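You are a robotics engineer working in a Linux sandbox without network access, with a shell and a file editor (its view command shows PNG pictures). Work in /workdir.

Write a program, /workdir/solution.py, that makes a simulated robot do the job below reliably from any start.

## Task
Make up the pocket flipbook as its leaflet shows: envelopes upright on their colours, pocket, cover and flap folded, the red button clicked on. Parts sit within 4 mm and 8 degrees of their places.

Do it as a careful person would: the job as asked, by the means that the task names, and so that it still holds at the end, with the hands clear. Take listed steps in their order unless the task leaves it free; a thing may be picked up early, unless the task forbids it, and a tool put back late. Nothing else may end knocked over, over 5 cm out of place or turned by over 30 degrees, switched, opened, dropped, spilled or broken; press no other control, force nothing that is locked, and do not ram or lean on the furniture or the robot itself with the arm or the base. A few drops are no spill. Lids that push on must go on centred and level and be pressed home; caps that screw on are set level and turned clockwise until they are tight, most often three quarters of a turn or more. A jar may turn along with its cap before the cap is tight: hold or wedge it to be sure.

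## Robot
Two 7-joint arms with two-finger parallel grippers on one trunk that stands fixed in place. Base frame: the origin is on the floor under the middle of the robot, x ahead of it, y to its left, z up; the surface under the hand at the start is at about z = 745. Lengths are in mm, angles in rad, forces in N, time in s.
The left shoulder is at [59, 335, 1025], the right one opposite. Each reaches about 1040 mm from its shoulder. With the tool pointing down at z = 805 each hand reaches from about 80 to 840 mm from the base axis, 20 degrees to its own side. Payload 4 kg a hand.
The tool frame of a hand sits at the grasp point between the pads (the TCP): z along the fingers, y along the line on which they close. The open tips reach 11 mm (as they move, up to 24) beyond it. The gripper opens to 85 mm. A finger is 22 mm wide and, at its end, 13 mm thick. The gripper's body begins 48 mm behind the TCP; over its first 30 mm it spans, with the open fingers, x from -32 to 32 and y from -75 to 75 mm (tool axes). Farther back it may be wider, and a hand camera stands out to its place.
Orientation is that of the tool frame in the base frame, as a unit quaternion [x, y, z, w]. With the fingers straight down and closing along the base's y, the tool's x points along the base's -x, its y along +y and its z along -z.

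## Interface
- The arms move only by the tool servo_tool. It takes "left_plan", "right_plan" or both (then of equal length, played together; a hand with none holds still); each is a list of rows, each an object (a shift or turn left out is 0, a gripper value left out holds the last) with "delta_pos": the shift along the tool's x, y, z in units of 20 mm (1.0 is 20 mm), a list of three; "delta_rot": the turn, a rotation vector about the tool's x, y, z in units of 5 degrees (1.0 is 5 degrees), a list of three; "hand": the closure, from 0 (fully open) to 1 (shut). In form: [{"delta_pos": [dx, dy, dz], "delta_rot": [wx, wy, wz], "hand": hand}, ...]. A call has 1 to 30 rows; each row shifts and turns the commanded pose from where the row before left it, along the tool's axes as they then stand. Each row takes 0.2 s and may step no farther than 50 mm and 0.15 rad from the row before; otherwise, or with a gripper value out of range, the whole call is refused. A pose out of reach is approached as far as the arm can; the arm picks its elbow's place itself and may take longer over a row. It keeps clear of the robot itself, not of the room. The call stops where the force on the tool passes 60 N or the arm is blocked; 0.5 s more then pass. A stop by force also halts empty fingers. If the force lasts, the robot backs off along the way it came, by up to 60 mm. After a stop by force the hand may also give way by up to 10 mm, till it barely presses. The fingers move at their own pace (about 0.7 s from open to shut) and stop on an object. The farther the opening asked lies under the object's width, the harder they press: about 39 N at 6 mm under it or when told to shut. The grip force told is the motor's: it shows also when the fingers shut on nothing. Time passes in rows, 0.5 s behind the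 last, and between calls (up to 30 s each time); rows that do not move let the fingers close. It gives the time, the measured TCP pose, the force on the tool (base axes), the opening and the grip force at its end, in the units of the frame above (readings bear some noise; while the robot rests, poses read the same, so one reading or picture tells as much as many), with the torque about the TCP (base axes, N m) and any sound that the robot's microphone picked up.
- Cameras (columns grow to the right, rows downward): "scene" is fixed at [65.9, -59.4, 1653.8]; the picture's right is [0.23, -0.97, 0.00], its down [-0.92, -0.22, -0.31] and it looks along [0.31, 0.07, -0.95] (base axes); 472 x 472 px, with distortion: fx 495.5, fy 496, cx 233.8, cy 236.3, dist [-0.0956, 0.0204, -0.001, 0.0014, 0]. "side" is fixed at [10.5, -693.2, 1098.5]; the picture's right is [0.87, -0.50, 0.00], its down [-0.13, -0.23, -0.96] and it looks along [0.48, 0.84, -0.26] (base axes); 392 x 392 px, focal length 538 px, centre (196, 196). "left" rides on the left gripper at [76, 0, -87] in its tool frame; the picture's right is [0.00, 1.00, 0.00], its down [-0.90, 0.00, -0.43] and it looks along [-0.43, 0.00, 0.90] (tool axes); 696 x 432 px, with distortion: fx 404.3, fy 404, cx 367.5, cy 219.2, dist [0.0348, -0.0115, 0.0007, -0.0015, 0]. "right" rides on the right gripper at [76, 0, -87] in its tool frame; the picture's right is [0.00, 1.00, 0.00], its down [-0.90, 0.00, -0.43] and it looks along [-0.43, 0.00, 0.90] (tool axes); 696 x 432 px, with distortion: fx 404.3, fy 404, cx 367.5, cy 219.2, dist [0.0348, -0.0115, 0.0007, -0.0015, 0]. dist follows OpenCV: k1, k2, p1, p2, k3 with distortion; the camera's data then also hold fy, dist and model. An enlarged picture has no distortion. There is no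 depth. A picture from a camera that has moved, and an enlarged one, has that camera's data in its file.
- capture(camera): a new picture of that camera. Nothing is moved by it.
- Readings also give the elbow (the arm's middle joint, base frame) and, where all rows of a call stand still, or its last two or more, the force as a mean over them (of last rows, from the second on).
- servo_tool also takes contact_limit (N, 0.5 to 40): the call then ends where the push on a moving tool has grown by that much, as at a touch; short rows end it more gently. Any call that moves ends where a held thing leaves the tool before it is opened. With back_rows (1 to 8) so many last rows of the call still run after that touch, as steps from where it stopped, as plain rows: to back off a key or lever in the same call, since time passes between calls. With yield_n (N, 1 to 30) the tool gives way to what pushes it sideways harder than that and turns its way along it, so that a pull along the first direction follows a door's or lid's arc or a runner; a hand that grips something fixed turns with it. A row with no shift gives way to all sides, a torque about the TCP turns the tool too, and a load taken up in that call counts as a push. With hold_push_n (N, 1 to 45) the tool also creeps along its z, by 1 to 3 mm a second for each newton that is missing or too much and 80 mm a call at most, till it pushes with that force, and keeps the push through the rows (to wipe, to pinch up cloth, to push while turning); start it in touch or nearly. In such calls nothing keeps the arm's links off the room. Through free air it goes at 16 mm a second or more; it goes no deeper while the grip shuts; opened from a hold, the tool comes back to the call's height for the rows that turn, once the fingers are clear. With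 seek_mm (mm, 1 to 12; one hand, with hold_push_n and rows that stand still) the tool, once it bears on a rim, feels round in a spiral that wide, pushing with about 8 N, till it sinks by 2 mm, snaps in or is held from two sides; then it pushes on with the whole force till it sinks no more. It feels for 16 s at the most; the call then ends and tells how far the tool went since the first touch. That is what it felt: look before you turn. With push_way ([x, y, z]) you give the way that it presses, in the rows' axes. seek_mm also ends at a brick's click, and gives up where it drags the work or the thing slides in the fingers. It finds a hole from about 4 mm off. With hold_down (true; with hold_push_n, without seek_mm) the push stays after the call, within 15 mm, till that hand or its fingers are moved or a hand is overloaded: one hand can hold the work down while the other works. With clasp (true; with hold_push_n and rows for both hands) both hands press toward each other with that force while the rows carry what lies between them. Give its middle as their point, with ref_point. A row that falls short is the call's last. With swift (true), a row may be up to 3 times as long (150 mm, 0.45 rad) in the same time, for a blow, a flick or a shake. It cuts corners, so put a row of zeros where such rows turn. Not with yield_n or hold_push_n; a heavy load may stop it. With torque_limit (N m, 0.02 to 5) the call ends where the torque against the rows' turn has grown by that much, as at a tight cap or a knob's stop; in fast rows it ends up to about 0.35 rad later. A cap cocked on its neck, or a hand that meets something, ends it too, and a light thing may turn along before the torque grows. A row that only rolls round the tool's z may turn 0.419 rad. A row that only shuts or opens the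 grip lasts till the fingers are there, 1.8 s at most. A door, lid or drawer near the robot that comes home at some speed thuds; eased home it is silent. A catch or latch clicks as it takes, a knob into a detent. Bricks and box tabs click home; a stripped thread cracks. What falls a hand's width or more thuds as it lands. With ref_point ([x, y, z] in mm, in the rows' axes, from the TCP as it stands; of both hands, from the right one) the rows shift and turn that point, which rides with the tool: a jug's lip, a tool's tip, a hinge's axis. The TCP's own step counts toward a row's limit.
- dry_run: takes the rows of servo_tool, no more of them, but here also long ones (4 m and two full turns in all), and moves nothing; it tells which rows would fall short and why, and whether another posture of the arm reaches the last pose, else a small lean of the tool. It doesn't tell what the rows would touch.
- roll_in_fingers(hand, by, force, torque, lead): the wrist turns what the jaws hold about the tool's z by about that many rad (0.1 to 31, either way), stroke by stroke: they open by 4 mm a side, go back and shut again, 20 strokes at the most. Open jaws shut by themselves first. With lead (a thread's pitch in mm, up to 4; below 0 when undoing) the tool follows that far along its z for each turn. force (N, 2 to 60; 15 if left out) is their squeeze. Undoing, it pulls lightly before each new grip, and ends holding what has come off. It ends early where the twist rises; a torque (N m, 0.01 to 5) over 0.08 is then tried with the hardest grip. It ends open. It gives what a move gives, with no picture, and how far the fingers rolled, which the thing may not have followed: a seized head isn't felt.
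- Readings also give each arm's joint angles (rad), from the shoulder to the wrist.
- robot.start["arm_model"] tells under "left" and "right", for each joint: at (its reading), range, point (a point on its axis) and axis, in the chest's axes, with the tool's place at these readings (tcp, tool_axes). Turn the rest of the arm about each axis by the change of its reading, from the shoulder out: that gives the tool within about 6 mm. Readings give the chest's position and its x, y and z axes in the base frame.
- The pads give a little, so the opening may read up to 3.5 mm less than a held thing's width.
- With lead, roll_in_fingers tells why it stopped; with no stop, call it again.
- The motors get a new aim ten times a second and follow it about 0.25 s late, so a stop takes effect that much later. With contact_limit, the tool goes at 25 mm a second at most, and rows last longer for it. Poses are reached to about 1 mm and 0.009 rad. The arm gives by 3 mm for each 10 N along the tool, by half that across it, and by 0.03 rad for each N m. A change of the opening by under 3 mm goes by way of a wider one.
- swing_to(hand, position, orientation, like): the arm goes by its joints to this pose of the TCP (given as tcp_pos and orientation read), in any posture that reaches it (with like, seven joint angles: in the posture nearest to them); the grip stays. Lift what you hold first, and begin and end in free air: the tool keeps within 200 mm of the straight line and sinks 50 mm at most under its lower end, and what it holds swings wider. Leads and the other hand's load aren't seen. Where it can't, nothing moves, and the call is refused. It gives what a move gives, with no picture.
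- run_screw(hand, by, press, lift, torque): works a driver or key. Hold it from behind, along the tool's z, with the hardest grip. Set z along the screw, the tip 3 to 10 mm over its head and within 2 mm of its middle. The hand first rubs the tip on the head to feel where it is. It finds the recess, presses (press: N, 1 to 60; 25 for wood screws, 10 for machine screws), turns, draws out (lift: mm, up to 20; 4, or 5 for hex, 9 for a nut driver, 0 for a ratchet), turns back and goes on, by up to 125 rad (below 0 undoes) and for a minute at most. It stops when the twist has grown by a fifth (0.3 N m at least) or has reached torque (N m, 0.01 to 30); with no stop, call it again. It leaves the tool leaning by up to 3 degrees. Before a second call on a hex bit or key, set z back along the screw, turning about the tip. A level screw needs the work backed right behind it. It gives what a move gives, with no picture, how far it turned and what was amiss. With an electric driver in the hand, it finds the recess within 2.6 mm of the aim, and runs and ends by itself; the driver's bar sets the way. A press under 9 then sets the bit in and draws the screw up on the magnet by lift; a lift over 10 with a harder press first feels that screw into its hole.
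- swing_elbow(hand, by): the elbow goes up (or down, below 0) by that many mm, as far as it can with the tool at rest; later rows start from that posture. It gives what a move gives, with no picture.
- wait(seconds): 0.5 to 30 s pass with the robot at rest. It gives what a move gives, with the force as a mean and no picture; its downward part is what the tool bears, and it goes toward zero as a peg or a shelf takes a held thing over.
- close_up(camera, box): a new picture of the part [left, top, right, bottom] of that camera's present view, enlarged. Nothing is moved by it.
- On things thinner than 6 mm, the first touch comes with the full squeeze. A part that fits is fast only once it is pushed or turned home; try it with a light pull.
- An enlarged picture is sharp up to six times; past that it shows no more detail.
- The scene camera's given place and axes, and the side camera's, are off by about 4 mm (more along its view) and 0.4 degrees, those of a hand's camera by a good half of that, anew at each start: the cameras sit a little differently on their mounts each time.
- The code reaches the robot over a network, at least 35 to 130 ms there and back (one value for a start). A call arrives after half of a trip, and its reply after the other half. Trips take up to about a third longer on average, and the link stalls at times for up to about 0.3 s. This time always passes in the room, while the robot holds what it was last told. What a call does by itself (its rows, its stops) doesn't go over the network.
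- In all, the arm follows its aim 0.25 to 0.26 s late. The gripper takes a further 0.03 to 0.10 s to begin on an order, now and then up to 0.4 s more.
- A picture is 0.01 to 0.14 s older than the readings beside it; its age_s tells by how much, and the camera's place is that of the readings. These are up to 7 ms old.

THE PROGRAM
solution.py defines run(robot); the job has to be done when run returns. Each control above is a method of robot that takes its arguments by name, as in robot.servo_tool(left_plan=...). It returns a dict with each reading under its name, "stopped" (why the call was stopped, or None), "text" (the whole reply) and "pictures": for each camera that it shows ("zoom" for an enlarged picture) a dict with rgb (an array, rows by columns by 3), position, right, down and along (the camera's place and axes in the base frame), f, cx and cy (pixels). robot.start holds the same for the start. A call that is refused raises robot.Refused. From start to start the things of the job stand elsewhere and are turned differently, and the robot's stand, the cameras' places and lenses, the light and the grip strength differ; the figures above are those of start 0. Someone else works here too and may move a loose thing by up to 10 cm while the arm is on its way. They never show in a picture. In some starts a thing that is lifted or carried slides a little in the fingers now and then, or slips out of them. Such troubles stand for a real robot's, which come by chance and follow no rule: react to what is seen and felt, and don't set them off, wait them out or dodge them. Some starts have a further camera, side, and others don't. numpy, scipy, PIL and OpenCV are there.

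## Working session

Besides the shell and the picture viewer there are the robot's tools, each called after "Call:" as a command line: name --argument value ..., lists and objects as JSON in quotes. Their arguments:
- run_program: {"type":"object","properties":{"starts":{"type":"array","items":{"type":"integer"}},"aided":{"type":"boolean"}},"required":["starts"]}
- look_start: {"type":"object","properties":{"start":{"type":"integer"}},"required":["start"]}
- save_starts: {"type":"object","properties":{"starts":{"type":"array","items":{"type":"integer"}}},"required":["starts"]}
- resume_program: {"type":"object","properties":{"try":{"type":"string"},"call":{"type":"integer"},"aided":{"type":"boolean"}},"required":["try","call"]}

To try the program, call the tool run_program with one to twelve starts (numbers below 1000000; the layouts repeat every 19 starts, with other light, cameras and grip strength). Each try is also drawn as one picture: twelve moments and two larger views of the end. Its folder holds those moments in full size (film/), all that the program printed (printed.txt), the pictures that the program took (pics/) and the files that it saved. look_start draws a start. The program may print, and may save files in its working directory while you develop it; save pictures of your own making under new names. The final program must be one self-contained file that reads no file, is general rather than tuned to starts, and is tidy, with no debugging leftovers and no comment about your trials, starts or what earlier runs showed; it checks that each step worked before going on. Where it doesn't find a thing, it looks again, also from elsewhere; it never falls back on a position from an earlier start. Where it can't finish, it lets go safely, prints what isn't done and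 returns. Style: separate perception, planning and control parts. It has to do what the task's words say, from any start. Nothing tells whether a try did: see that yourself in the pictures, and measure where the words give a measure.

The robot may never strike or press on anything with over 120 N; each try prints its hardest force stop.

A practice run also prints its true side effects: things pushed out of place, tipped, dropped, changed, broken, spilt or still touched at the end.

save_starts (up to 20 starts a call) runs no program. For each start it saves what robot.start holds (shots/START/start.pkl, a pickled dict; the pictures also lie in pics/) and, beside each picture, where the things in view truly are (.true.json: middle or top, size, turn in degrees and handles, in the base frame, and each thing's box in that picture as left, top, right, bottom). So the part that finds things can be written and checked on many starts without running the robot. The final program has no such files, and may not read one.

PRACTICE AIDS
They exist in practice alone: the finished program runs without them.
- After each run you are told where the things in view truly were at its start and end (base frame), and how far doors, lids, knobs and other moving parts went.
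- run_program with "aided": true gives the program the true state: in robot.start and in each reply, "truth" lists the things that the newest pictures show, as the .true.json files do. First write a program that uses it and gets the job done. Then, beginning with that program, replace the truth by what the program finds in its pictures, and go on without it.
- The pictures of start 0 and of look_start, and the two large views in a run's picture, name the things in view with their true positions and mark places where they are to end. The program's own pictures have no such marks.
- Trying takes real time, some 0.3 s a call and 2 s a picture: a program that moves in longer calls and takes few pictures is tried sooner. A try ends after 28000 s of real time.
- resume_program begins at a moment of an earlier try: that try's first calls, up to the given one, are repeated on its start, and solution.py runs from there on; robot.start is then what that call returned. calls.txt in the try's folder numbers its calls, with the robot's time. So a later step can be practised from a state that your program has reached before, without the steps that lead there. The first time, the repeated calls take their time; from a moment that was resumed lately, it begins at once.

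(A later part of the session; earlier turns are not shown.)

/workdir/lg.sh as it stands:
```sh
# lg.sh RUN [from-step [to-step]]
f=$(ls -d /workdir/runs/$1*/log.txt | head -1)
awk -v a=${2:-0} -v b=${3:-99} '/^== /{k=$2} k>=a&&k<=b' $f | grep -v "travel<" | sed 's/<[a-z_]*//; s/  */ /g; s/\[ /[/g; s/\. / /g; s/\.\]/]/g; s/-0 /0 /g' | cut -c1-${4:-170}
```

Call:
run_program --starts '[69,70,71,72,73,74,75,76,77,78]' --aided true

```text
start 69: the program ran to its end; ended at 584 s after 372 calls; force stops 0; side effects: none; picture: runs/066_start69/film.png
truly, at the start (base frame, mm): scored flipbook middle [481.0, -29.0, 755.0], turned -109.0 degrees; hook-backed envelope middle [483.0, 156.0, 759.0], turned -87.0 degrees; hook-backed envelope middle [430.0, -257.0, 759.0], turned -76.0 degrees; hook-backed envelope middle [514.0, -235.0, 759.0], turned -76.0 degrees; hook-backed envelope middle [397.0, 151.0, 759.0], turned -87.0 degrees; closure button middle [338.0, 53.0, 751.0], turned -123.0 degrees; snowy roof middle [472.0, 248.0, 775.0], turned -90.0 degrees; window wall middle [569.0, 280.0, 780.0], turned -90.0 degrees; tall fir half middle [631.0, 260.0, 797.0], turned -90.0 degrees; envelope rest middle [440.0, 153.0, 751.0], turned 3.0 degrees; envelope rest middle [472.0, -246.0, 751.0], turned 14.0 degrees; scored flipbook cover middle [511.0, 59.0, 751.0], turned to 6.9 degrees (shut 90.0, open 0.0); gable wall middle [631.0, 344.0, 806.0], turned -90.0 degrees; short fir half middle [569.0, 364.0, 785.0], turned -90.0 degrees; battery tea light middle [370.0, 255.0, 763.0], turned -90.0 degrees; scored flipbook closure flap middle [459.0, -96.0, 752.0], turned to 22.0 degrees (shut 90.0, open 0.0)
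truly, at the end (base frame, mm): scored flipbook middle [478.0, -31.0, 755.0], turned -110.0 degrees; hook-backed envelope middle [510.0, -39.0, 750.0], turned 69.0 degrees; hook-backed envelope middle [451.0, -18.0, 753.0], turned 69.0 degrees; hook-backed envelope middle [507.0, -42.0, 748.0], turned -110.0 degrees; hook-backed envelope middle [449.0, -21.0, 748.0], turned -110.0 degrees; closure button middle [472.0, -49.0, 764.0], turned 128.0 degrees; village base middle [400.0, 480.0, 754.0], turned -90.0 degrees; battery tea light middle [370.0, 255.0, 763.0], turned -90.0 degrees; door wall middle [569.0, 448.0, 796.0], turned -90.0 degrees; snowy roof middle [472.0, 248.0, 775.0], turned -90.0 degrees; short fir half middle [569.0, 364.0, 785.0], turned -90.0 degrees; envelope rest middle [472.0, -246.0, 751.0], turned 14.0 degrees; window wall middle [569.0, 280.0, 780.0], turned -90.0 degrees; window wall middle [631.0, 428.0, 790.0], turned -90.0 degrees; gable wall middle [631.0, 344.0, 806.0], turned -90.0 degrees; card holder middle [600.0, 480.0, 752.0], turned -90.0 degrees
truly, parts that move: scored flipbook cover turns from 90 (shut) to 0 (open) degrees: 6.9 at the start, 2.9 to 95.8 on the way, 95.2 at the end; scored flipbook closure flap turns from 90 (shut) to 0 (open) degrees: 22 at the start, -0.3 to 82.9 on the way, 81 at the end; scored flipbook wing turns from 90 (shut) to 0 (open) degrees: -0 at the start, -2.3 to 107.7 on the way, 97.8 at the end; scored flipbook pocket turns from 90 (shut) to 0 (open) degrees: 20 at the start, 20 to 116.2 on the way, 115.3 at the end; scored flipbook gusset turns from 90 (shut) to 0 (open) degrees: -0 at the start, -0 to 78.5 on the way, 62.9 at the end; scored flipbook spine turns from 90 (shut) to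 0 (open) degrees: -0 at the start, -3.2 to 85 on the way, 84.5 at the end
ALL DONE 372 583.8

start 70: the program ran to its end; ended at 709 s after 377 calls; force stops 0; side effects: none; picture: runs/066_start70/film.png
truly, at the start (base frame, mm): scored flipbook middle [381.0, -88.0, 755.0], turned -74.0 degrees; hook-backed envelope middle [397.0, 87.0, 759.0], turned -91.0 degrees; hook-backed envelope middle [322.0, -283.0, 759.0], turned -106.0 degrees; hook-backed envelope middle [405.0, -306.0, 759.0], turned -106.0 degrees; hook-backed envelope middle [311.0, 88.0, 759.0], turned -91.0 degrees; closure button middle [279.0, -41.0, 751.0], turned -109.0 degrees; envelope rest middle [354.0, 87.0, 751.0], turned -1.0 degrees; tall fir half middle [531.0, 210.0, 797.0], turned -90.0 degrees; scored flipbook cover middle [355.0, 1.0, 751.0], turned to 6.9 degrees (shut 90.0, open 0.0); window wall middle [469.0, 230.0, 780.0], turned -90.0 degrees; snowy roof middle [372.0, 198.0, 775.0], turned -90.0 degrees; scored flipbook spine middle [368.0, -43.0, 746.0], turned to -0.0 degrees (shut 90.0, open 0.0); pocket flipbook leaflet middle [626.0, -107.0, 878.0], turned -87.0 degrees; gable wall middle [531.0, 294.0, 806.0], turned -90.0 degrees; scored flipbook wing middle [395.0, -135.0, 746.0], turned to -0.0 degrees (shut 90.0, open 0.0); scored flipbook gusset middle [321.0, -106.0, 746.0], turned to -0.0 degrees (shut 90.0, open 0.0)
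truly, at the end (base frame, mm): scored flipbook middle [414.0, -98.0, 755.0], turned -94.0 degrees; hook-backed envelope middle [447.0, -98.0, 750.0], turned 86.0 degrees; hook-backed envelope middle [384.0, -95.0, 753.0], turned 86.0 degrees; hook-backed envelope middle [445.0, -100.0, 748.0], turned -94.0 degrees; hook-backed envelope middle [383.0, -96.0, 748.0], turned -94.0 degrees; closure button middle [412.0, -117.0, 764.0], turned 83.0 degrees; village base middle [300.0, 430.0, 754.0], turned -90.0 degrees; door wall middle [469.0, 398.0, 796.0], turned -90.0 degrees; window wall middle [469.0, 482.0, 790.0], turned -90.0 degrees; short fir half middle [469.0, 314.0, 785.0], turned -90.0 degrees; envelope rest middle [364.0, -295.0, 751.0], turned -16.0 degrees; gable wall middle [531.0, 462.0, 796.0], turned -90.0 degrees; window wall middle [531.0, 378.0, 790.0], turned -90.0 degrees; card holder middle [500.0, 430.0, 752.0], turned -90.0 degrees; gable wall middle [531.0, 294.0, 806.0], turned -90.0 degrees; tall fir half middle [531.0, 546.0, 796.0], turned -90.0 degrees
truly, parts that move: scored flipbook cover turns from 90 (shut) to 0 (open) degrees: 6.9 at the start, 2.8 to 84.9 on the way, 81.1 at the end; scored flipbook spine turns from 90 (shut) to 0 (open) degrees: -0 at the start, -3.2 to 99.8 on the way, 98.6 at the end; scored flipbook wing turns from 90 (shut) to 0 (open) degrees: -0 at the start, -1.8 to 96 on the way, 95.6 at the end; scored flipbook gusset turns from 90 (shut) to 0 (open) degrees: -0 at the start, -0 to 77.6 on the way, 65.6 at the end; scored flipbook pocket turns from 90 (shut) to 0 (open) degrees: 20 at the start, 20 to 113.4 on the way, 112.7 at the end; scored flipbook closure flap turns from 90 (shut) to 0 (open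) degrees: 22 at the start, -0.4 to 85.9 on the way, 83.3 at the end
ALL DONE 377 708.6

start 71: the program ran to its end; ended at 616 s after 357 calls; force stops 0; side effects: none; picture: runs/066_start71/film.png
truly, at the start (base frame, mm): scored flipbook middle [382.0, -55.0, 755.0], turned -86.0 degrees; hook-backed envelope middle [420.0, 162.0, 759.0], turned -96.0 degrees; hook-backed envelope middle [269.0, -161.0, 759.0], turned -114.0 degrees; hook-backed envelope middle [347.0, -196.0, 759.0], turned -114.0 degrees; hook-backed envelope middle [335.0, 170.0, 759.0], turned -96.0 degrees; closure button middle [237.0, 56.0, 751.0], turned -135.0 degrees; tall fir half middle [531.0, 310.0, 797.0], turned -90.0 degrees; window wall middle [469.0, 330.0, 780.0], turned -90.0 degrees; envelope rest middle [377.0, 166.0, 751.0], turned -6.0 degrees; snowy roof middle [372.0, 298.0, 775.0], turned -90.0 degrees; gable wall middle [531.0, 394.0, 806.0], turned -90.0 degrees; pocket flipbook leaflet middle [661.0, -1.0, 878.0], turned -102.0 degrees; short fir half middle [469.0, 414.0, 785.0], turned -90.0 degrees; scored flipbook cover middle [376.0, 38.0, 751.0], turned to 6.9 degrees (shut 90.0, open 0.0); scored flipbook spine middle [379.0, -7.0, 746.0], turned to -0.0 degrees (shut 90.0, open 0.0); window wall middle [531.0, 478.0, 790.0], turned -90.0 degrees
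truly, at the end (base frame, mm): scored flipbook middle [386.0, -54.0, 755.0], turned -87.0 degrees; hook-backed envelope middle [416.0, -51.0, 750.0], turned 93.0 degrees; hook-backed envelope middle [357.0, -53.0, 753.0], turned 93.0 degrees; hook-backed envelope middle [417.0, -54.0, 748.0], turned -88.0 degrees; hook-backed envelope middle [356.0, -54.0, 748.0], turned -88.0 degrees; closure button middle [387.0, -73.0, 764.0], turned 138.0 degrees; short fir half middle [469.0, 414.0, 785.0], turned -90.0 degrees; door wall middle [469.0, 498.0, 796.0], turned -90.0 degrees; snowy roof middle [372.0, 298.0, 775.0], turned -90.0 degrees; village base middle [300.0, 530.0, 754.0], turned -90.0 degrees; window wall middle [469.0, 330.0, 780.0], turned -90.0 degrees; gable wall middle [531.0, 394.0, 806.0], turned -90.0 degrees; battery tea light middle [270.0, 305.0, 763.0], turned -90.0 degrees; window wall middle [469.0, 582.0, 790.0], turned -90.0 degrees; window wall middle [531.0, 478.0, 790.0], turned -90.0 degrees; tall fir half middle [531.0, 310.0, 797.0], turned -90.0 degrees
truly, parts that move: scored flipbook cover turns from 90 (shut) to 0 (open) degrees: 6.9 at the start, 2.8 to 99.6 on the way, 99.1 at the end; scored flipbook spine turns from 90 (shut) to 0 (open) degrees: -0 at the start, -3.2 to 83 on the way, 80.5 at the end; scored flipbook gusset turns from 90 (shut) to 0 (open) degrees: -0 at the start, -0 to 76.3 on the way, 64 at the end; scored flipbook wing turns from 90 (shut) to 0 (open) degrees: -0 at the start, -1.9 to 107.8 on the way, 97.8 at the end; scored flipbook pocket turns from 90 (shut) to 0 (open) degrees: 20 at the start, 19.7 to 116.2 on the way, 114.2 at the end; scored flipbook closure flap turns from 90 (shut) to 0 (open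) degrees: 22 at the start, -0.3 to 83 on the way, 81.1 at the end
ALL DONE 357 615.4

start 72: the program ran to its end; ended at 629 s after 362 calls; force stops 0; side effects: none; picture: runs/066_start72/film.png
truly, at the start (base frame, mm): scored flipbook middle [430.0, -76.0, 755.0], turned -97.0 degrees; hook-backed envelope middle [520.0, 108.0, 759.0], turned -87.0 degrees; hook-backed envelope middle [309.0, -249.0, 759.0], turned -97.0 degrees; hook-backed envelope middle [394.0, -259.0, 759.0], turned -97.0 degrees; hook-backed envelope middle [434.0, 103.0, 759.0], turned -87.0 degrees; closure button middle [529.0, -309.0, 751.0], turned 77.0 degrees; snowy roof middle [422.0, 198.0, 775.0], turned -90.0 degrees; envelope rest middle [477.0, 105.0, 751.0], turned 3.0 degrees; window wall middle [519.0, 230.0, 780.0], turned -90.0 degrees; scored flipbook cover middle [442.0, 16.0, 751.0], turned to 6.9 degrees (shut 90.0, open 0.0); tall fir half middle [581.0, 210.0, 797.0], turned -90.0 degrees; scored flipbook closure flap middle [421.0, -146.0, 752.0], turned to 22.0 degrees (shut 90.0, open 0.0); envelope rest middle [352.0, -254.0, 751.0], turned -7.0 degrees; scored flipbook spine middle [436.0, -29.0, 746.0], turned to -0.0 degrees (shut 90.0, open 0.0); gable wall middle [581.0, 294.0, 806.0], turned -90.0 degrees; battery tea light middle [320.0, 205.0, 763.0], turned -90.0 degrees
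truly, at the end (base frame, mm): scored flipbook middle [431.0, -89.0, 755.0], turned -100.0 degrees; hook-backed envelope middle [464.0, -91.0, 750.0], turned 80.0 degrees; hook-backed envelope middle [402.0, -80.0, 753.0], turned 79.0 degrees; hook-backed envelope middle [462.0, -95.0, 748.0], turned -101.0 degrees; hook-backed envelope middle [402.0, -85.0, 748.0], turned -100.0 degrees; closure button middle [428.0, -108.0, 764.0], turned 130.0 degrees; village base middle [350.0, 430.0, 754.0], turned -90.0 degrees; door wall middle [519.0, 398.0, 796.0], turned -90.0 degrees; window wall middle [519.0, 482.0, 790.0], turned -90.0 degrees; envelope rest middle [352.0, -254.0, 751.0], turned -7.0 degrees; short fir half middle [519.0, 314.0, 785.0], turned -90.0 degrees; gable wall middle [581.0, 462.0, 796.0], turned -90.0 degrees; window wall middle [581.0, 378.0, 790.0], turned -90.0 degrees; card holder middle [550.0, 430.0, 752.0], turned -90.0 degrees; battery tea light middle [320.0, 205.0, 763.0], turned -90.0 degrees; snowy roof middle [422.0, 198.0, 775.0], turned -90.0 degrees
truly, parts that move: scored flipbook cover turns from 90 (shut) to 0 (open) degrees: 6.9 at the start, 2.8 to 98.8 on the way, 97.2 at the end; scored flipbook closure flap turns from 90 (shut) to 0 (open) degrees: 22 at the start, -0.4 to 84.1 on the way, 81 at the end; scored flipbook spine turns from 90 (shut) to 0 (open) degrees: -0 at the start, -3.2 to 84.3 on the way, 82.5 at the end; scored flipbook gusset turns from 90 (shut) to 0 (open) degrees: -0 at the start, -0 to 82.5 on the way, 75.9 at the end; scored flipbook wing turns from 90 (shut) to 0 (open) degrees: -0 at the start, -1.8 to 104.2 on the way, 97.8 at the end; scored flipbook pocket turns from 90 (shut) to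 0 (open) degrees: 20 at the start, 20 to 103.7 on the way, 102.8 at the end
ALL DONE 362 628.7

start 73: the program ran to its end; ended at 621 s after 412 calls; force stops 0; side effects: none; picture: runs/066_start73/film.png
truly, at the start (base frame, mm): scored flipbook middle [429.0, -41.0, 755.0], turned -100.0 degrees; hook-backed envelope middle [398.0, 151.0, 759.0], turned -88.0 degrees; hook-backed envelope middle [331.0, -211.0, 759.0], turned -110.0 degrees; hook-backed envelope middle [412.0, -240.0, 759.0], turned -110.0 degrees; hook-backed envelope middle [312.0, 148.0, 759.0], turned -88.0 degrees; closure button middle [368.0, -125.0, 751.0], turned 73.0 degrees; snowy roof middle [422.0, 248.0, 775.0], turned -90.0 degrees; pocket flipbook leaflet middle [629.0, -63.0, 878.0], turned -86.0 degrees; scored flipbook cover middle [444.0, 51.0, 751.0], turned to 6.9 degrees (shut 90.0, open 0.0); envelope rest middle [355.0, 150.0, 751.0], turned 2.0 degrees; window wall middle [519.0, 280.0, 780.0], turned -90.0 degrees; tall fir half middle [581.0, 260.0, 797.0], turned -90.0 degrees; envelope rest middle [372.0, -226.0, 751.0], turned -20.0 degrees; scored flipbook spine middle [437.0, 6.0, 746.0], turned to -0.0 degrees (shut 90.0, open 0.0); scored flipbook closure flap middle [417.0, -110.0, 752.0], turned to 22.0 degrees (shut 90.0, open 0.0); battery tea light middle [320.0, 255.0, 763.0], turned -90.0 degrees
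truly, at the end (base frame, mm): scored flipbook middle [447.0, -24.0, 755.0], turned -117.0 degrees; hook-backed envelope middle [477.0, -33.0, 750.0], turned 62.0 degrees; hook-backed envelope middle [440.0, 30.0, 793.0], turned 66.0 degrees; hook-backed envelope middle [475.0, -37.0, 748.0], turned -117.0 degrees; hook-backed envelope middle [420.0, -10.0, 748.0], turned -117.0 degrees; closure button middle [358.0, 58.0, 751.0], turned 74.0 degrees; village base middle [350.0, 480.0, 754.0], turned -90.0 degrees; door wall middle [519.0, 448.0, 796.0], turned -90.0 degrees; short fir half middle [519.0, 364.0, 785.0], turned -90.0 degrees; window wall middle [519.0, 532.0, 790.0], turned -90.0 degrees; battery tea light middle [320.0, 255.0, 763.0], turned -90.0 degrees; snowy roof middle [422.0, 248.0, 775.0], turned -90.0 degrees; window wall middle [519.0, 280.0, 780.0], turned -90.0 degrees; window wall middle [581.0, 428.0, 790.0], turned -90.0 degrees; envelope rest middle [372.0, -226.0, 751.0], turned -20.0 degrees; gable wall middle [581.0, 344.0, 806.0], turned -90.0 degrees
truly, parts that move: scored flipbook cover turns from 90 (shut) to 0 (open) degrees: 6.9 at the start, 2.9 to 114.7 on the way, 54.3 at the end; scored flipbook spine turns from 90 (shut) to 0 (open) degrees: -0 at the start, -3.2 to 85.9 on the way, 39.2 at the end; scored flipbook closure flap turns from 90 (shut) to 0 (open) degrees: 22 at the start, -0.4 to 96.8 on the way, 50.1 at the end; scored flipbook gusset turns from 90 (shut) to 0 (open) degrees: -0 at the start, -0 to 80.2 on the way, 25.4 at the end; scored flipbook pocket turns from 90 (shut) to 0 (open) degrees: 20 at the start, 20 to 105.9 on the way, 62.9 at the end; scored flipbook wing turns from 90 (shut) to 0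 (open) degrees: -0 at the start, -2.2 to 113.4 on the way, 28.2 at the end
FAILED the button the stud and the button do not show

start 74: the program ran to its end; ended at 524 s after 328 calls; force stops 0; side effects: none; picture: runs/066_start74/film.png
truly, at the start (base frame, mm): scored flipbook middle [437.0, -16.0, 755.0], turned -104.0 degrees; hook-backed envelope middle [440.0, 177.0, 759.0], turned -70.0 degrees; hook-backed envelope middle [452.0, -202.0, 759.0], turned -75.0 degrees; hook-backed envelope middle [535.0, -180.0, 759.0], turned -75.0 degrees; hook-backed envelope middle [360.0, 147.0, 759.0], turned -70.0 degrees; closure button middle [317.0, -11.0, 751.0], turned 150.0 degrees; snowy roof middle [472.0, 298.0, 775.0], turned -90.0 degrees; envelope rest middle [493.0, -191.0, 751.0], turned 15.0 degrees; window wall middle [569.0, 330.0, 780.0], turned -90.0 degrees; tall fir half middle [631.0, 310.0, 797.0], turned -90.0 degrees; envelope rest middle [400.0, 162.0, 751.0], turned 20.0 degrees; scored flipbook cover middle [459.0, 75.0, 751.0], turned to 6.9 degrees (shut 90.0, open 0.0); battery tea light middle [370.0, 305.0, 763.0], turned -90.0 degrees; gable wall middle [631.0, 394.0, 806.0], turned -90.0 degrees; short fir half middle [569.0, 414.0, 785.0], turned -90.0 degrees; scored flipbook closure flap middle [420.0, -84.0, 752.0], turned to 22.0 degrees (shut 90.0, open 0.0)
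truly, at the end (base frame, mm): scored flipbook middle [436.0, -22.0, 755.0], turned -105.0 degrees; hook-backed envelope middle [467.0, -29.0, 750.0], turned 75.0 degrees; hook-backed envelope middle [406.0, -13.0, 753.0], turned 75.0 degrees; hook-backed envelope middle [466.0, -30.0, 748.0], turned -105.0 degrees; hook-backed envelope middle [407.0, -14.0, 748.0], turned -105.0 degrees; closure button middle [431.0, -40.0, 764.0], turned -177.0 degrees; village base middle [400.0, 530.0, 754.0], turned -90.0 degrees; battery tea light middle [370.0, 305.0, 763.0], turned -90.0 degrees; snowy roof middle [472.0, 298.0, 775.0], turned -90.0 degrees; door wall middle [569.0, 498.0, 796.0], turned -90.0 degrees; short fir half middle [569.0, 414.0, 785.0], turned -90.0 degrees; window wall middle [569.0, 330.0, 780.0], turned -90.0 degrees; window wall middle [569.0, 582.0, 790.0], turned -90.0 degrees; gable wall middle [631.0, 394.0, 806.0], turned -90.0 degrees; window wall middle [631.0, 478.0, 790.0], turned -90.0 degrees; envelope rest middle [400.0, 162.0, 751.0], turned 20.0 degrees
truly, parts that move: scored flipbook cover turns from 90 (shut) to 0 (open) degrees: 6.9 at the start, 2.8 to 82.1 on the way, 81.7 at the end; scored flipbook closure flap turns from 90 (shut) to 0 (open) degrees: 22 at the start, -0.3 to 86 on the way, 83.5 at the end; scored flipbook wing turns from 90 (shut) to 0 (open) degrees: -0 at the start, -2 to 96.7 on the way, 95.4 at the end; scored flipbook spine turns from 90 (shut) to 0 (open) degrees: -0 at the start, -3.2 to 100 on the way, 98 at the end; scored flipbook gusset turns from 90 (shut) to 0 (open) degrees: -0 at the start, -0 to 74.5 on the way, 59.2 at the end; scored flipbook pocket turns from 90 (shut) to 0 (open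) degrees: 20 at the start, 20 to 119.3 on the way, 118.7 at the end
ALL DONE 328 523.9

start 75: the program ran to its end; ended at 546 s after 356 calls; force stops 0; side effects: none; picture: runs/066_start75/film.png
truly, at the start (base frame, mm): scored flipbook middle [354.0, -19.0, 755.0], turned -94.0 degrees; hook-backed envelope middle [424.0, 174.0, 759.0], turned -109.0 degrees; hook-backed envelope middle [359.0, -179.0, 759.0], turned -101.0 degrees; hook-backed envelope middle [444.0, -196.0, 759.0], turned -101.0 degrees; hook-backed envelope middle [342.0, 201.0, 759.0], turned -109.0 degrees; closure button middle [248.0, -142.0, 751.0], turned -127.0 degrees; envelope rest middle [383.0, 187.0, 751.0], turned -19.0 degrees; envelope rest middle [402.0, -188.0, 751.0], turned -11.0 degrees; scored flipbook cover middle [359.0, 74.0, 751.0], turned to 6.9 degrees (shut 90.0, open 0.0); snowy roof middle [372.0, 298.0, 775.0], turned -90.0 degrees; tall fir half middle [531.0, 310.0, 797.0], turned -90.0 degrees; window wall middle [469.0, 330.0, 780.0], turned -90.0 degrees; pocket flipbook leaflet middle [639.0, -14.0, 878.0], turned -90.0 degrees; scored flipbook closure flap middle [349.0, -89.0, 752.0], turned to 22.0 degrees (shut 90.0, open 0.0); scored flipbook spine middle [357.0, 29.0, 746.0], turned to -0.0 degrees (shut 90.0, open 0.0); scored flipbook wing middle [351.0, -67.0, 746.0], turned to -0.0 degrees (shut 90.0, open 0.0)
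truly, at the end (base frame, mm): scored flipbook middle [355.0, -20.0, 755.0], turned -96.0 degrees; hook-backed envelope middle [386.0, -20.0, 750.0], turned 84.0 degrees; hook-backed envelope middle [326.0, -15.0, 753.0], turned 84.0 degrees; hook-backed envelope middle [387.0, -24.0, 748.0], turned -96.0 degrees; hook-backed envelope middle [326.0, -15.0, 748.0], turned -96.0 degrees; closure button middle [352.0, -39.0, 764.0], turned -130.0 degrees; short fir half middle [469.0, 414.0, 785.0], turned -90.0 degrees; door wall middle [469.0, 498.0, 796.0], turned -90.0 degrees; snowy roof middle [372.0, 298.0, 775.0], turned -90.0 degrees; village base middle [300.0, 530.0, 754.0], turned -90.0 degrees; window wall middle [469.0, 330.0, 780.0], turned -90.0 degrees; battery tea light middle [270.0, 305.0, 763.0], turned -90.0 degrees; gable wall middle [531.0, 394.0, 806.0], turned -90.0 degrees; window wall middle [469.0, 582.0, 790.0], turned -90.0 degrees; window wall middle [531.0, 478.0, 790.0], turned -90.0 degrees; tall fir half middle [531.0, 310.0, 797.0], turned -90.0 degrees
truly, parts that move: scored flipbook cover turns from 90 (shut) to 0 (open) degrees: 6.9 at the start, 2.8 to 95.7 on the way, 94.3 at the end; scored flipbook closure flap turns from 90 (shut) to 0 (open) degrees: 22 at the start, -0.4 to 83.5 on the way, 81 at the end; scored flipbook spine turns from 90 (shut) to 0 (open) degrees: -0 at the start, -3.2 to 86.1 on the way, 85.4 at the end; scored flipbook wing turns from 90 (shut) to 0 (open) degrees: -0 at the start, -1.7 to 107.6 on the way, 97.8 at the end; scored flipbook gusset turns from 90 (shut) to 0 (open) degrees: -0 at the start, -0 to 80.1 on the way, 67.8 at the end; scored flipbook pocket turns from 90 (shut) to 0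 (open) degrees: 20 at the start, 20 to 111.4 on the way, 110.5 at the end
ALL DONE 356 546.0

start 76: the program ran to its end; ended at 565 s after 352 calls; force stops 0; side effects: none; picture: runs/066_start76/film.png
truly, at the start (base frame, mm): scored flipbook middle [326.0, 0.0, 755.0], turned -69.0 degrees; hook-backed envelope middle [450.0, 196.0, 759.0], turned -83.0 degrees; hook-backed envelope middle [347.0, -198.0, 759.0], turned -85.0 degrees; hook-backed envelope middle [432.0, -190.0, 759.0], turned -85.0 degrees; hook-backed envelope middle [365.0, 186.0, 759.0], turned -83.0 degrees; closure button middle [485.0, 4.0, 751.0], turned -83.0 degrees; tall fir half middle [531.0, 310.0, 797.0], turned -90.0 degrees; window wall middle [469.0, 330.0, 780.0], turned -90.0 degrees; envelope rest middle [407.0, 191.0, 751.0], turned 7.0 degrees; pocket flipbook leaflet middle [636.0, 41.0, 878.0], turned -89.0 degrees; gable wall middle [531.0, 394.0, 806.0], turned -90.0 degrees; snowy roof middle [372.0, 298.0, 775.0], turned -90.0 degrees; short fir half middle [469.0, 414.0, 785.0], turned -90.0 degrees; envelope rest middle [390.0, -194.0, 751.0], turned 5.0 degrees; scored flipbook cover middle [292.0, 87.0, 751.0], turned to 6.9 degrees (shut 90.0, open 0.0); window wall middle [531.0, 478.0, 790.0], turned -90.0 degrees
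truly, at the end (base frame, mm): scored flipbook middle [352.0, -14.0, 755.0], turned -76.0 degrees; hook-backed envelope middle [382.0, -5.0, 750.0], turned 104.0 degrees; hook-backed envelope middle [323.0, -22.0, 753.0], turned 103.0 degrees; hook-backed envelope middle [383.0, -6.0, 748.0], turned -76.0 degrees; hook-backed envelope middle [323.0, -22.0, 748.0], turned -77.0 degrees; closure button middle [357.0, -33.0, 764.0], turned -24.0 degrees; short fir half middle [469.0, 414.0, 785.0], turned -90.0 degrees; snowy roof middle [372.0, 298.0, 775.0], turned -90.0 degrees; village base middle [300.0, 530.0, 754.0], turned -90.0 degrees; window wall middle [469.0, 330.0, 780.0], turned -90.0 degrees; gable wall middle [531.0, 394.0, 806.0], turned -90.0 degrees; battery tea light middle [270.0, 305.0, 763.0], turned -90.0 degrees; window wall middle [531.0, 478.0, 790.0], turned -90.0 degrees; tall fir half middle [531.0, 310.0, 797.0], turned -90.0 degrees; card holder middle [500.0, 530.0, 752.0], turned -90.0 degrees; envelope rest middle [390.0, -194.0, 751.0], turned 5.0 degrees
truly, parts that move: scored flipbook cover turns from 90 (shut) to 0 (open) degrees: 6.9 at the start, 2.8 to 86.2 on the way, 82.1 at the end; scored flipbook spine turns from 90 (shut) to 0 (open) degrees: -0 at the start, -3.2 to 99.7 on the way, 97.6 at the end; scored flipbook gusset turns from 90 (shut) to 0 (open) degrees: -0 at the start, -0 to 102.5 on the way, 97.5 at the end; scored flipbook pocket turns from 90 (shut) to 0 (open) degrees: 20 at the start, 11.2 to 95.5 on the way, 81.4 at the end; scored flipbook wing turns from 90 (shut) to 0 (open) degrees: -0 at the start, -2.2 to 96.8 on the way, 96.1 at the end; scored flipbook closure flap turns from 90 (shut) to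 0 (open) degrees: 22 at the start, -0.4 to 85.9 on the way, 82.8 at the end
ALL DONE 352 564.9

start 77: the program ran to its end; ended at 622 s after 353 calls; force stops 0; side effects: none; picture: runs/066_start77/film.png
truly, at the start (base frame, mm): scored flipbook middle [380.0, -39.0, 755.0], turned -78.0 degrees; hook-backed envelope middle [354.0, 173.0, 759.0], turned -82.0 degrees; hook-backed envelope middle [367.0, -174.0, 759.0], turned -81.0 degrees; hook-backed envelope middle [452.0, -160.0, 759.0], turned -81.0 degrees; hook-backed envelope middle [269.0, 162.0, 759.0], turned -82.0 degrees; closure button middle [488.0, -29.0, 751.0], turned -103.0 degrees; envelope rest middle [409.0, -167.0, 751.0], turned 9.0 degrees; snowy roof middle [372.0, 298.0, 775.0], turned -90.0 degrees; scored flipbook closure flap middle [395.0, -108.0, 752.0], turned to 22.0 degrees (shut 90.0, open 0.0); window wall middle [469.0, 330.0, 780.0], turned -90.0 degrees; tall fir half middle [531.0, 310.0, 797.0], turned -90.0 degrees; envelope rest middle [312.0, 168.0, 751.0], turned 8.0 degrees; scored flipbook wing middle [390.0, -87.0, 746.0], turned to -0.0 degrees (shut 90.0, open 0.0); scored flipbook cover middle [362.0, 52.0, 751.0], turned to 6.9 degrees (shut 90.0, open 0.0); pocket flipbook leaflet middle [643.0, 15.0, 878.0], turned -89.0 degrees; gable wall middle [531.0, 394.0, 806.0], turned -90.0 degrees
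truly, at the end (base frame, mm): scored flipbook middle [381.0, -30.0, 755.0], turned -86.0 degrees; hook-backed envelope middle [410.0, -26.0, 750.0], turned 94.0 degrees; hook-backed envelope middle [350.0, -31.0, 753.0], turned 94.0 degrees; hook-backed envelope middle [413.0, -27.0, 748.0], turned -86.0 degrees; hook-backed envelope middle [352.0, -31.0, 748.0], turned -86.0 degrees; closure button middle [382.0, -48.0, 764.0], turned -52.0 degrees; short fir half middle [469.0, 414.0, 785.0], turned -90.0 degrees; door wall middle [469.0, 498.0, 796.0], turned -90.0 degrees; snowy roof middle [372.0, 298.0, 775.0], turned -90.0 degrees; village base middle [300.0, 530.0, 754.0], turned -90.0 degrees; window wall middle [469.0, 330.0, 780.0], turned -90.0 degrees; battery tea light middle [270.0, 305.0, 763.0], turned -90.0 degrees; gable wall middle [531.0, 394.0, 806.0], turned -90.0 degrees; window wall middle [469.0, 582.0, 790.0], turned -90.0 degrees; window wall middle [531.0, 478.0, 790.0], turned -90.0 degrees; tall fir half middle [531.0, 310.0, 797.0], turned -90.0 degrees
truly, parts that move: scored flipbook closure flap turns from 90 (shut) to 0 (open) degrees: 22 at the start, -0.3 to 86 on the way, 83.1 at the end; scored flipbook wing turns from 90 (shut) to 0 (open) degrees: -0 at the start, -1.7 to 96.7 on the way, 95.8 at the end; scored flipbook cover turns from 90 (shut) to 0 (open) degrees: 6.9 at the start, 2.9 to 82.2 on the way, 81.8 at the end; scored flipbook spine turns from 90 (shut) to 0 (open) degrees: -0 at the start, -3.2 to 100.7 on the way, 97.9 at the end; scored flipbook gusset turns from 90 (shut) to 0 (open) degrees: -0 at the start, -0 to 80.3 on the way, 72.4 at the end; scored flipbook pocket turns from 90 (shut) to 0 (open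) degrees: 20 at the start, 19.5 to 106.8 on the way, 106.2 at the end
ALL DONE 353 621.6

start 78: the program ran to its end; ended at 1034 s after 476 calls; force stops 0; side effects: none; picture: runs/066_start78/film.png
truly, at the start (base frame, mm): scored flipbook middle [360.0, -34.0, 755.0], turned -102.0 degrees; hook-backed envelope middle [371.0, 179.0, 759.0], turned -90.0 degrees; hook-backed envelope middle [322.0, -186.0, 759.0], turned -90.0 degrees; hook-backed envelope middle [408.0, -186.0, 759.0], turned -90.0 degrees; hook-backed envelope middle [285.0, 180.0, 759.0], turned -90.0 degrees; closure button middle [268.0, -116.0, 751.0], turned 43.0 degrees; envelope rest middle [365.0, -186.0, 751.0], turned 0.0 degrees; pocket flipbook leaflet middle [570.0, -16.0, 878.0], turned -95.0 degrees; tall fir half middle [531.0, 310.0, 797.0], turned -90.0 degrees; window wall middle [469.0, 330.0, 780.0], turned -90.0 degrees; scored flipbook closure flap middle [345.0, -102.0, 752.0], turned to 22.0 degrees (shut 90.0, open 0.0); gable wall middle [531.0, 394.0, 806.0], turned -90.0 degrees; snowy roof middle [372.0, 298.0, 775.0], turned -90.0 degrees; scored flipbook wing middle [350.0, -81.0, 746.0], turned to -0.0 degrees (shut 90.0, open 0.0); short fir half middle [469.0, 414.0, 785.0], turned -90.0 degrees; envelope rest middle [328.0, 179.0, 751.0], turned 0.0 degrees
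truly, at the end (base frame, mm): scored flipbook middle [363.0, -35.0, 755.0], turned -102.0 degrees; hook-backed envelope middle [395.0, -37.0, 750.0], turned 78.0 degrees; hook-backed envelope middle [333.0, -25.0, 753.0], turned 78.0 degrees; hook-backed envelope middle [393.0, -41.0, 748.0], turned -102.0 degrees; hook-backed envelope middle [332.0, -28.0, 748.0], turned -103.0 degrees; closure button middle [359.0, -53.0, 764.0], turned -23.0 degrees; short fir half middle [469.0, 414.0, 785.0], turned -90.0 degrees; door wall middle [469.0, 498.0, 796.0], turned -90.0 degrees; snowy roof middle [372.0, 298.0, 775.0], turned -90.0 degrees; village base middle [300.0, 530.0, 754.0], turned -90.0 degrees; window wall middle [469.0, 330.0, 780.0], turned -90.0 degrees; battery tea light middle [270.0, 305.0, 763.0], turned -90.0 degrees; gable wall middle [531.0, 394.0, 806.0], turned -90.0 degrees; window wall middle [469.0, 582.0, 790.0], turned -90.0 degrees; window wall middle [531.0, 478.0, 790.0], turned -90.0 degrees; tall fir half middle [531.0, 310.0, 797.0], turned -90.0 degrees
truly, parts that move: scored flipbook closure flap turns from 90 (shut) to 0 (open) degrees: 22 at the start, -0.4 to 99 on the way, 96.8 at the end; scored flipbook wing turns from 90 (shut) to 0 (open) degrees: -0 at the start, -2 to 106.5 on the way, 82.1 at the end; scored flipbook spine turns from 90 (shut) to 0 (open) degrees: -0 at the start, -3.2 to 95.1 on the way, 87.6 at the end; scored flipbook cover turns from 90 (shut) to 0 (open) degrees: 6.9 at the start, 2.9 to 98.5 on the way, 92.1 at the end; scored flipbook gusset turns from 90 (shut) to 0 (open) degrees: -0 at the start, -0 to 81.6 on the way, 71.7 at the end; scored flipbook pocket turns from 90 (shut) to 0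 (open) degrees: 20 at the start, 20 to 107.6 on the way, 106.8 at the end
ALL DONE 476 1033.6
```

```bash
cd /workdir; sh lg.sh 066_start73 7 10 190
```

```text
== 7 the cover @call 219 t=364
 223 crease l touch True [-108.2 29.4 6.1] F [1 0 0] w64.7/0
 224 crease l press [-101 29.5 5.3] F [-5 0 2] w65.0/3
 225 crease l press [-34.9 29.4 78.6] F [-1 0 0] w64.4/0
 227 pinch_cover l follow False [-121.2 27.5 21.2] F [0 -1 -0] w50.6/0
 # follow g78 p103 s0 c21 w1 f22 [0.7 -0.3 0 ] -0.3 0
 230 pinch_cover l follow False [-53.4 30.4 56.9] F [1 0 0] w50.6/0
 # follow g78 p103 s11 c59 w1 f22 [0.7 -0.3 0 ] -0.3 0
 233 pinch_cover l grip [-53.3 30.9 52.8] F [0 0 0] w4.1/41
 # grip g78 p103 s12 c75 w1 f22 [0.7 -0.3 0 ] -0.3 0
 236 fold_cover l follow False [-39.8 30.6 56.5] F [-1 -2 2] w4.1/42
 # follow g78 p103 s44 c55 w1 f22 [0.7 -0.3 0 ] -0.3 0
 241 hold r touch True [50.6 -36.7 2.6] F [1 -1 1] w0.0/34
 # touch g69 p101 s40 c59 w0 f22 [1.5 0.9 0 ] -0.3 0
 244 hold r press [51 -37 1.8] F [1 1 12] w0.0/32
 # press g69 p103 s40 c58 w-1 f22 [1.5 0.9 0 ] -0.3 0
 247 fold_cover l grip [-39.6 31.6 58 ] F [0 -1 -1] w39.6/0
 # grip g69 p103 s40 c45 w-1 f22 [1.5 0.9 0 ] -0.3 0
 251 fold_cover l follow False [-61.3 37.5 60.3] F [-1 1 2] w0.1/34
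 # follow g69 p103 s44 c48 w-1 f22 [0.6 0.7 0 ] -0.3 0
 254 fold_cover l follow False [-7.2 36.9 19.7] F [0 -1 0] w0.1/33
 # follow g69 p103 s66 c101 w-1 f22 [0.6 0.7 0 ] -0.3 0
 258 fold_cover r follow False [73.2 23.4 15 ] F [0 0 -0] w0.0/34
 # follow g62 p88 s61 c103 w0 f22 [6 -1.4 0 ] 0.7 0
 261 hold r touch True [74.6 22.8 2.6] F [-1 1 2] w0.0/34
 # touch g62 p88 s61 c103 w-2 f2 [6 -1.4 0 ] 0.7 0
 264 hold r press [74.4 22.8 1.6] F [3 -2 13] w0.0/32
 # press g62 p88 s61 c103 w-2 f2 [6 -1.4 0 ] 0.7 0
 267 land l follow True [-6.9 37.2 15.7] F [1 -1 1] w0.1/34
 # follow g66 p96 s56 c114 w0 f0 [6 -1.4 0 ] 0.7 0
 270 seat l press [-6.8 37.1 14.4] F [0 -2 6] w0.1/34
 # press g66 p96 s56 c114 w0 f0 [6 -1.4 0 ] 0.7 0
 273 seat l press [-6.6 37.5 13.9] F [-4 -3 9] w0.1/34
 # press g66 p96 s55 c115 w0 f0 [6 -1.4 -1 ] 0.7 0
 276 seat l press [-4.5 38.2 14.7] F [-5 -2 8] w0.1/34
 # press g66 p96 s66 c104 w0 f0 [5.8 -0.4 0 ] 0.7 0
 279 seat l press [-0.2 38.5 9.8] F [-4 -1 9] w0.1/34
 # press g74 p106 s84 c97 w0 f0 [5.8 -0.4 0 ] 0.7 0
 282 fold_cover l press [0.1 38.6 9.3] F [-5 -4 12] w0.1/34
 # press g74 p106 s85 c95 w0 f0 [5.8 -0.4 -1 ] 0.7 0
 # done7 g74 p106 s85 c95 w0 f0 [5.8 -0.4 -1 ] 0.7 0
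== 8 the flap @call 286 t=438
 find_pin [26.2 0.1 17.9] [('ipbook', array([7.6, 0.9, 9 ])), ('button', array([-84.9, -86.9, 6 ]))]
 296 crease r touch True [83.6 -21.4 3 ] F [0 0 -0] w23.9/0
 297 crease r press [76.1 -22 2.8] F [5 -1 1] w25.0/3
 298 crease r press [52.9 -22.4 31.7] F [0 1 -1] w24.4/0
 299 raise_flap r follow False [78 -23 15.8] F [0 0 -1] w36.5/0
 301 raise_flap r follow False [15.1 -21.1 29.4] F [1 0 0] w36.5/0
 311 land r follow True [23.5 -37.9 20.4] F [0 0 1] w0.0/31
 # follow g74 p106 s85 c95 w108 f50 [-0.5 0.7 -1 ] -1.3 0
 314 seat r press [22.9 -37.4 19.7] F [2 0 5] w0.0/32
 # press g74 p106 s85 c96 w107 f51 [-0.5 0.7 -1 ] -1.3 0
 317 seat r press [22 -37.1 19.2] F [3 -2 7] w0.0/31
 # press g74 p106 s85 c96 w107 f52 [-0.7 1.6 -1 ] -1.3 0
 320 seat r press [20.3 -37.1 19.3] F [5 -2 5] w0.0/31
 # press g74 p106 s84 c96 w107 f51 [-1.7 1.5 -1 ] -2.3 0
 323 seat r press [18.5 -37.2 19.4] F [6 -1 5] w0.0/31
 # press g74 p106 s84 c96 w107 f51 [-2.8 2.3 -1 ] -3.3 0
 326 seat r press [16.9 -37.2 19.7] F [6 -1 6] w0.0/31
 # press g74 p106 s84 c96 w108 f50 [-3.8 2.1 -1 ] -4.3 0
 329 seat r press [22.1 -37.5 18.2] F [-1 -1 5] w0.0/31
 # press g74 p106 s84 c96 w107 f51 [-2.8 2.3 -1 ] -4.3 0
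 332 seat r press [28.4 -37.2 15.9] F [-1 -2 6] w0.0/31
 # press g74 p106 s84 c96 w107 f50 [-2.7 1.3 -1 ] -4.3 0
 335 land r follow False [66.6 -36.5 18.3] F [0 0 -0] w0.0/31
 # follow g74 p106 s83 c97 w63 f28 [-2.7 1.3 -1 ] -4.3 0
 338 land r follow True [25.4 -35.8 17.8] F [-1 0 1] w0.0/31
 # follow g74 p106 s83 c97 w110 f47 [-2.7 1.3 -1 ] -4.3 0
 341 seat r press [24.5 -36 17.2] F [2 0 4] w0.0/31
 # press g74 p106 s83 c97 w110 f47 [-2.7 1.3 -1 ] -5.3 0
 344 seat r press [23.6 -35.7 17.1] F [2 -2 6] w0.0/31
 # press g74 p106 s83 c97 w110 f47 [-3.6 1.1 -1 ] -5.3 0
 347 seat r press [22.2 -35.7 16.9] F [5 -1 6] w0.0/31
 # press g74 p106 s83 c98 w110 f46 [-4.6 1 -1 ] -5.3 0
 350 seat r press [19.6 -35.7 17.2] F [6 -1 6] w0.0/31
 # press g74 p106 s82 c98 w111 f46 [-5.8 1.8 -1 ] -6.3 0
 353 seat r press [18.4 -35.8 17 ] F [6 -2 7] w0.0/31
 # press g74 p106 s82 c98 w111 f45 [-6.8 1.6 -1 ] -7.3 0
 356 seat r press [23.9 -35.6 15.7] F [-1 1 5] w0.0/31
 # press g74 p106 s82 c99 w111 f44 [-5.8 1.8 -1 ] -8.3 0
 359 seat r press [30.5 -36.1 13.1] F [0 0 4] w0.0/31
 # press g74 p106 s81 c99 w112 f43 [-4.6 1 -1 ] -8.3 0
 shows_book_shut True
 363 fold_flap r press [30.1 -36.2 12.5] F [1 -1 9] w0.0/31
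 # done8 g74 p106 s79 c101 w113 f38 [-4.6 1 0 ] -8.3 0
== 9 the button @call 366 t=544
 372 see button True (358.6,57.0,0.0,h0) err [0.4 0 ] 74.0 z4 t0
 380 close_on_button l grip [-91.6 -87.1 5.2] F [0 0 -0] w17.5/42
 find_pin False [('ipbook', array([-21.4, 10.3, 10 ])), ('button', array([18.9, -0.1, 43 ]))]
 measure_button [18.4 1.9 37.6] [('ipbook', array([-21.4, 10.3, 10 ])), ('button', array([18.9, -0.1, 43 ]))]
 find_pin False [('ipbook', array([-23.7, 11.9, 10 ])), ('button', array([18.9, -0.1, 51 ]))]
 measure_button [18 1.6 45.1] [('ipbook', array([-23.7, 11.9, 10 ])), ('button', array([18.9, -0.1, 51 ]))]
 find_pin False [('ipbook', array([-23.7, 11.9, 10 ])), ('button', array([18.9, -0.1, 39 ]))]
 measure_button [17.9 1 33.3] [('ipbook', array([-23.7, 11.9, 10 ])), ('button', array([18.9, -0.1, 39 ]))]
FAILED the button the stud and the button do not show
 # failed g38 p102 s54 c107 w-1 f91 [-23.7 11.9 0 ] -18.3 0
 405 let_go l touch True [-92.9 -88.5 5.3] F [0 1 -0] w17.5/41
 406 release l grip [-93 -88.4 6 ] F [0 1 1] w26.5/0
```

```bash
cd /workdir && grep -n "^==\|FAILED\|NOT still\|refused" runs/066_start78/log.txt | head -40; sh lg.sh 066_start78 8 10 150 | head -100
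```

```text
1:== 0 finding the parts @call 0 t=0
8:== 1 making room @call 29 t=89
44:== 2 the red envelope @call 96 t=374
60:== 3 the cream envelope @call 126 t=418
76:== 4 the blue envelope @call 151 t=450
92:== 5 the green envelope @call 176 t=488
108:== 6 the pocket @call 201 t=521
161:== 7 the cover @call 295 t=768
201:== 8 the flap @call 359 t=844
248:== 9 the button @call 439 t=956
261:== 10 the last check @call 466 t=999
== 8 the flap @call 359 t=844
 find_pin [21.7 1.2 17.9] [('ipbook', array([2.7, 0.2, 9 ])), ('button', array([-84.1, -86.8, 6 ]))]
 369 crease r touch True [83.8 -22.1 3 ] F [0 0 1] w23.5/0
 370 crease r press [76.2 -23.4 2.9] F [6 -2 2] w24.7/3
 371 crease r press [49 -22.4 31.6] F [0 0 0] w23.6/0
 372 raise_flap r follow False [80.3 -24.7 17 ] F [0 0 -0] w35.7/0
 374 raise_flap r follow False [15.3 -21.5 28.9] F [0 0 0] w35.7/0
 384 land r follow True [25.2 -36.9 21 ] F [2 0 1] w0.0/21
 # follow g72 p108 s95 c85 w99 f58 [-1 -0.1 -1 ] -1.3 0
 387 seat r press [24 -37.1 20.3] F [2 -1 5] w0.0/21
 # press g72 p108 s95 c85 w100 f58 [-1 -0.1 -1 ] -1.3 0
 390 seat r press [23.3 -37 19.9] F [3 -2 6] w0.0/21
 # press g72 p108 s95 c86 w100 f58 [-1 -0.1 -1 ] -1.3 0
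 393 seat r press [21.7 -37.1 19.9] F [5 -2 6] w0.0/21
 # press g72 p108 s94 c86 w100 f57 [-2.1 0.8 -1 ] -2.3 0
 396 seat r press [19.7 -36.8 19.8] F [6 -3 6] w0.0/21
 # press g72 p108 s93 c87 w101 f57 [-3.1 0.7 -1 ] -3.3 0
 399 seat r press [17.6 -36.7 20.4] F [6 -2 5] w0.0/21
 # press g72 p108 s92 c88 w102 f55 [-4.2 1.6 -1 ] -3.3 0
 402 seat r press [22.8 -37.5 17.8] F [-2 0 6] w0.0/21
 # press g72 p108 s93 c87 w82 f82 [-3.1 0.7 -1 ] -4.3 0
 405 seat r press [30.3 -37.5 15.7] F [-1 -2 5] w0.0/21
 # press g72 p108 s93 c87 w83 f82 [-2.1 0.8 -1 ] -4.3 0
 408 land r follow False [65.5 -37 19.3] F [0 0 1] w0.0/21
 # follow g72 p108 s90 c90 w59 f46 [-2 -0.2 -1 ] -4.3 0
 411 land r follow True [24.2 -36.8 19.7] F [1 1 2] w0.0/21
 # follow g72 p108 s90 c90 w96 f62 [-2 -0.2 -1 ] -4.3 0
 414 seat r press [23.3 -37.1 18.8] F [1 -1 5] w0.0/21
 # press g72 p108 s90 c90 w96 f62 [-2 -0.2 -1 ] -4.3 0
 417 seat r press [22.8 -37.1 18.8] F [3 0 6] w0.0/21
 # press g72 p108 s90 c90 w97 f62 [-3 -0.3 -1 ] -4.3 0
 420 seat r press [20.7 -37.1 18.7] F [5 -2 7] w0.0/20
 # press g72 p108 s89 c91 w101 f57 [-3.1 0.7 -1 ] -5.3 0
 423 seat r press [18.6 -36.9 18.6] F [6 0 6] w0.0/21
 # press g72 p108 s88 c93 w105 f51 [-4.1 0.6 -1 ] -6.3 0
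 426 seat r press [17.5 -36.9 18.7] F [6 -1 7] w0.0/21
 # press g72 p108 s87 c93 w106 f50 [-5.1 0.5 -1 ] -6.3 0
 429 seat r press [22.3 -37.7 17.1] F [-1 -2 6] w0.0/21
 # press g72 p108 s88 c93 w84 f82 [-4.1 0.6 -1 ] -7.3 0
 432 seat r press [29.4 -37.4 12.7] F [-3 -1 5] w0.0/21
 # press g72 p108 s88 c92 w82 f99 [-3.1 0.7 -1 ] -6.3 0
 shows_book_shut True
 436 fold_flap r press [29.9 -37.2 12.3] F [-2 -1 10] w0.0/20
 # done8 g72 p108 s88 c92 w82 f99 [-2.1 0.8 0 ] -6.3 0
== 9 the button @call 439 t=956
 443 see button True (284.8,59.3,0.0,h0) err [0.2 0.7] 43.0 z4 t0
 448 close_on_button l grip [-85.9 -88.6 5.3] F [1 0 0] w17.9/26
 find_pin [18.2 -2.3 17.9] [('ipbook', array([-1.1, 0.9, 10 ])), ('button', array([19 , 0.9, 43 ]))]
 measure_button [19.5 0.2 37.8] [('ipbook', array([-1.1, 0.9, 10 ])), ('button', array([19 , 0.9, 43 ]))]
 # probe g72 p108 s88 c92 w82 f99 [-1.1 0.9 0 ] -6.3 0
 true button-pin [array([0.3, -2.1])]
 >> 461 servo_tool stopped in row 11 (left hand): the force on the tool changed by as much as was asked; the commanded pose now lies on the row's line
 461 feel_for_pin l touch True [17.9 -1.9 17.9] F [0 1 -1] w17.9/26
 462 feel_for_pin l press [18.4 -1.9 17.7] F [-3 0 11] w17.9/26
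 463 release l grip [18.4 -1.8 18.3] F [0 -1 0] w25.7/0
 # done9 g72 p108 s88 c92 w82 f99 [-1.1 0.9 0 ] -6.3 0
== 10 the last check @call 466 t=999
 shows_book_shut True
 # done10 [0.1 -1 0 ] -6.3 0
ALL DONE 476 1033.6
```

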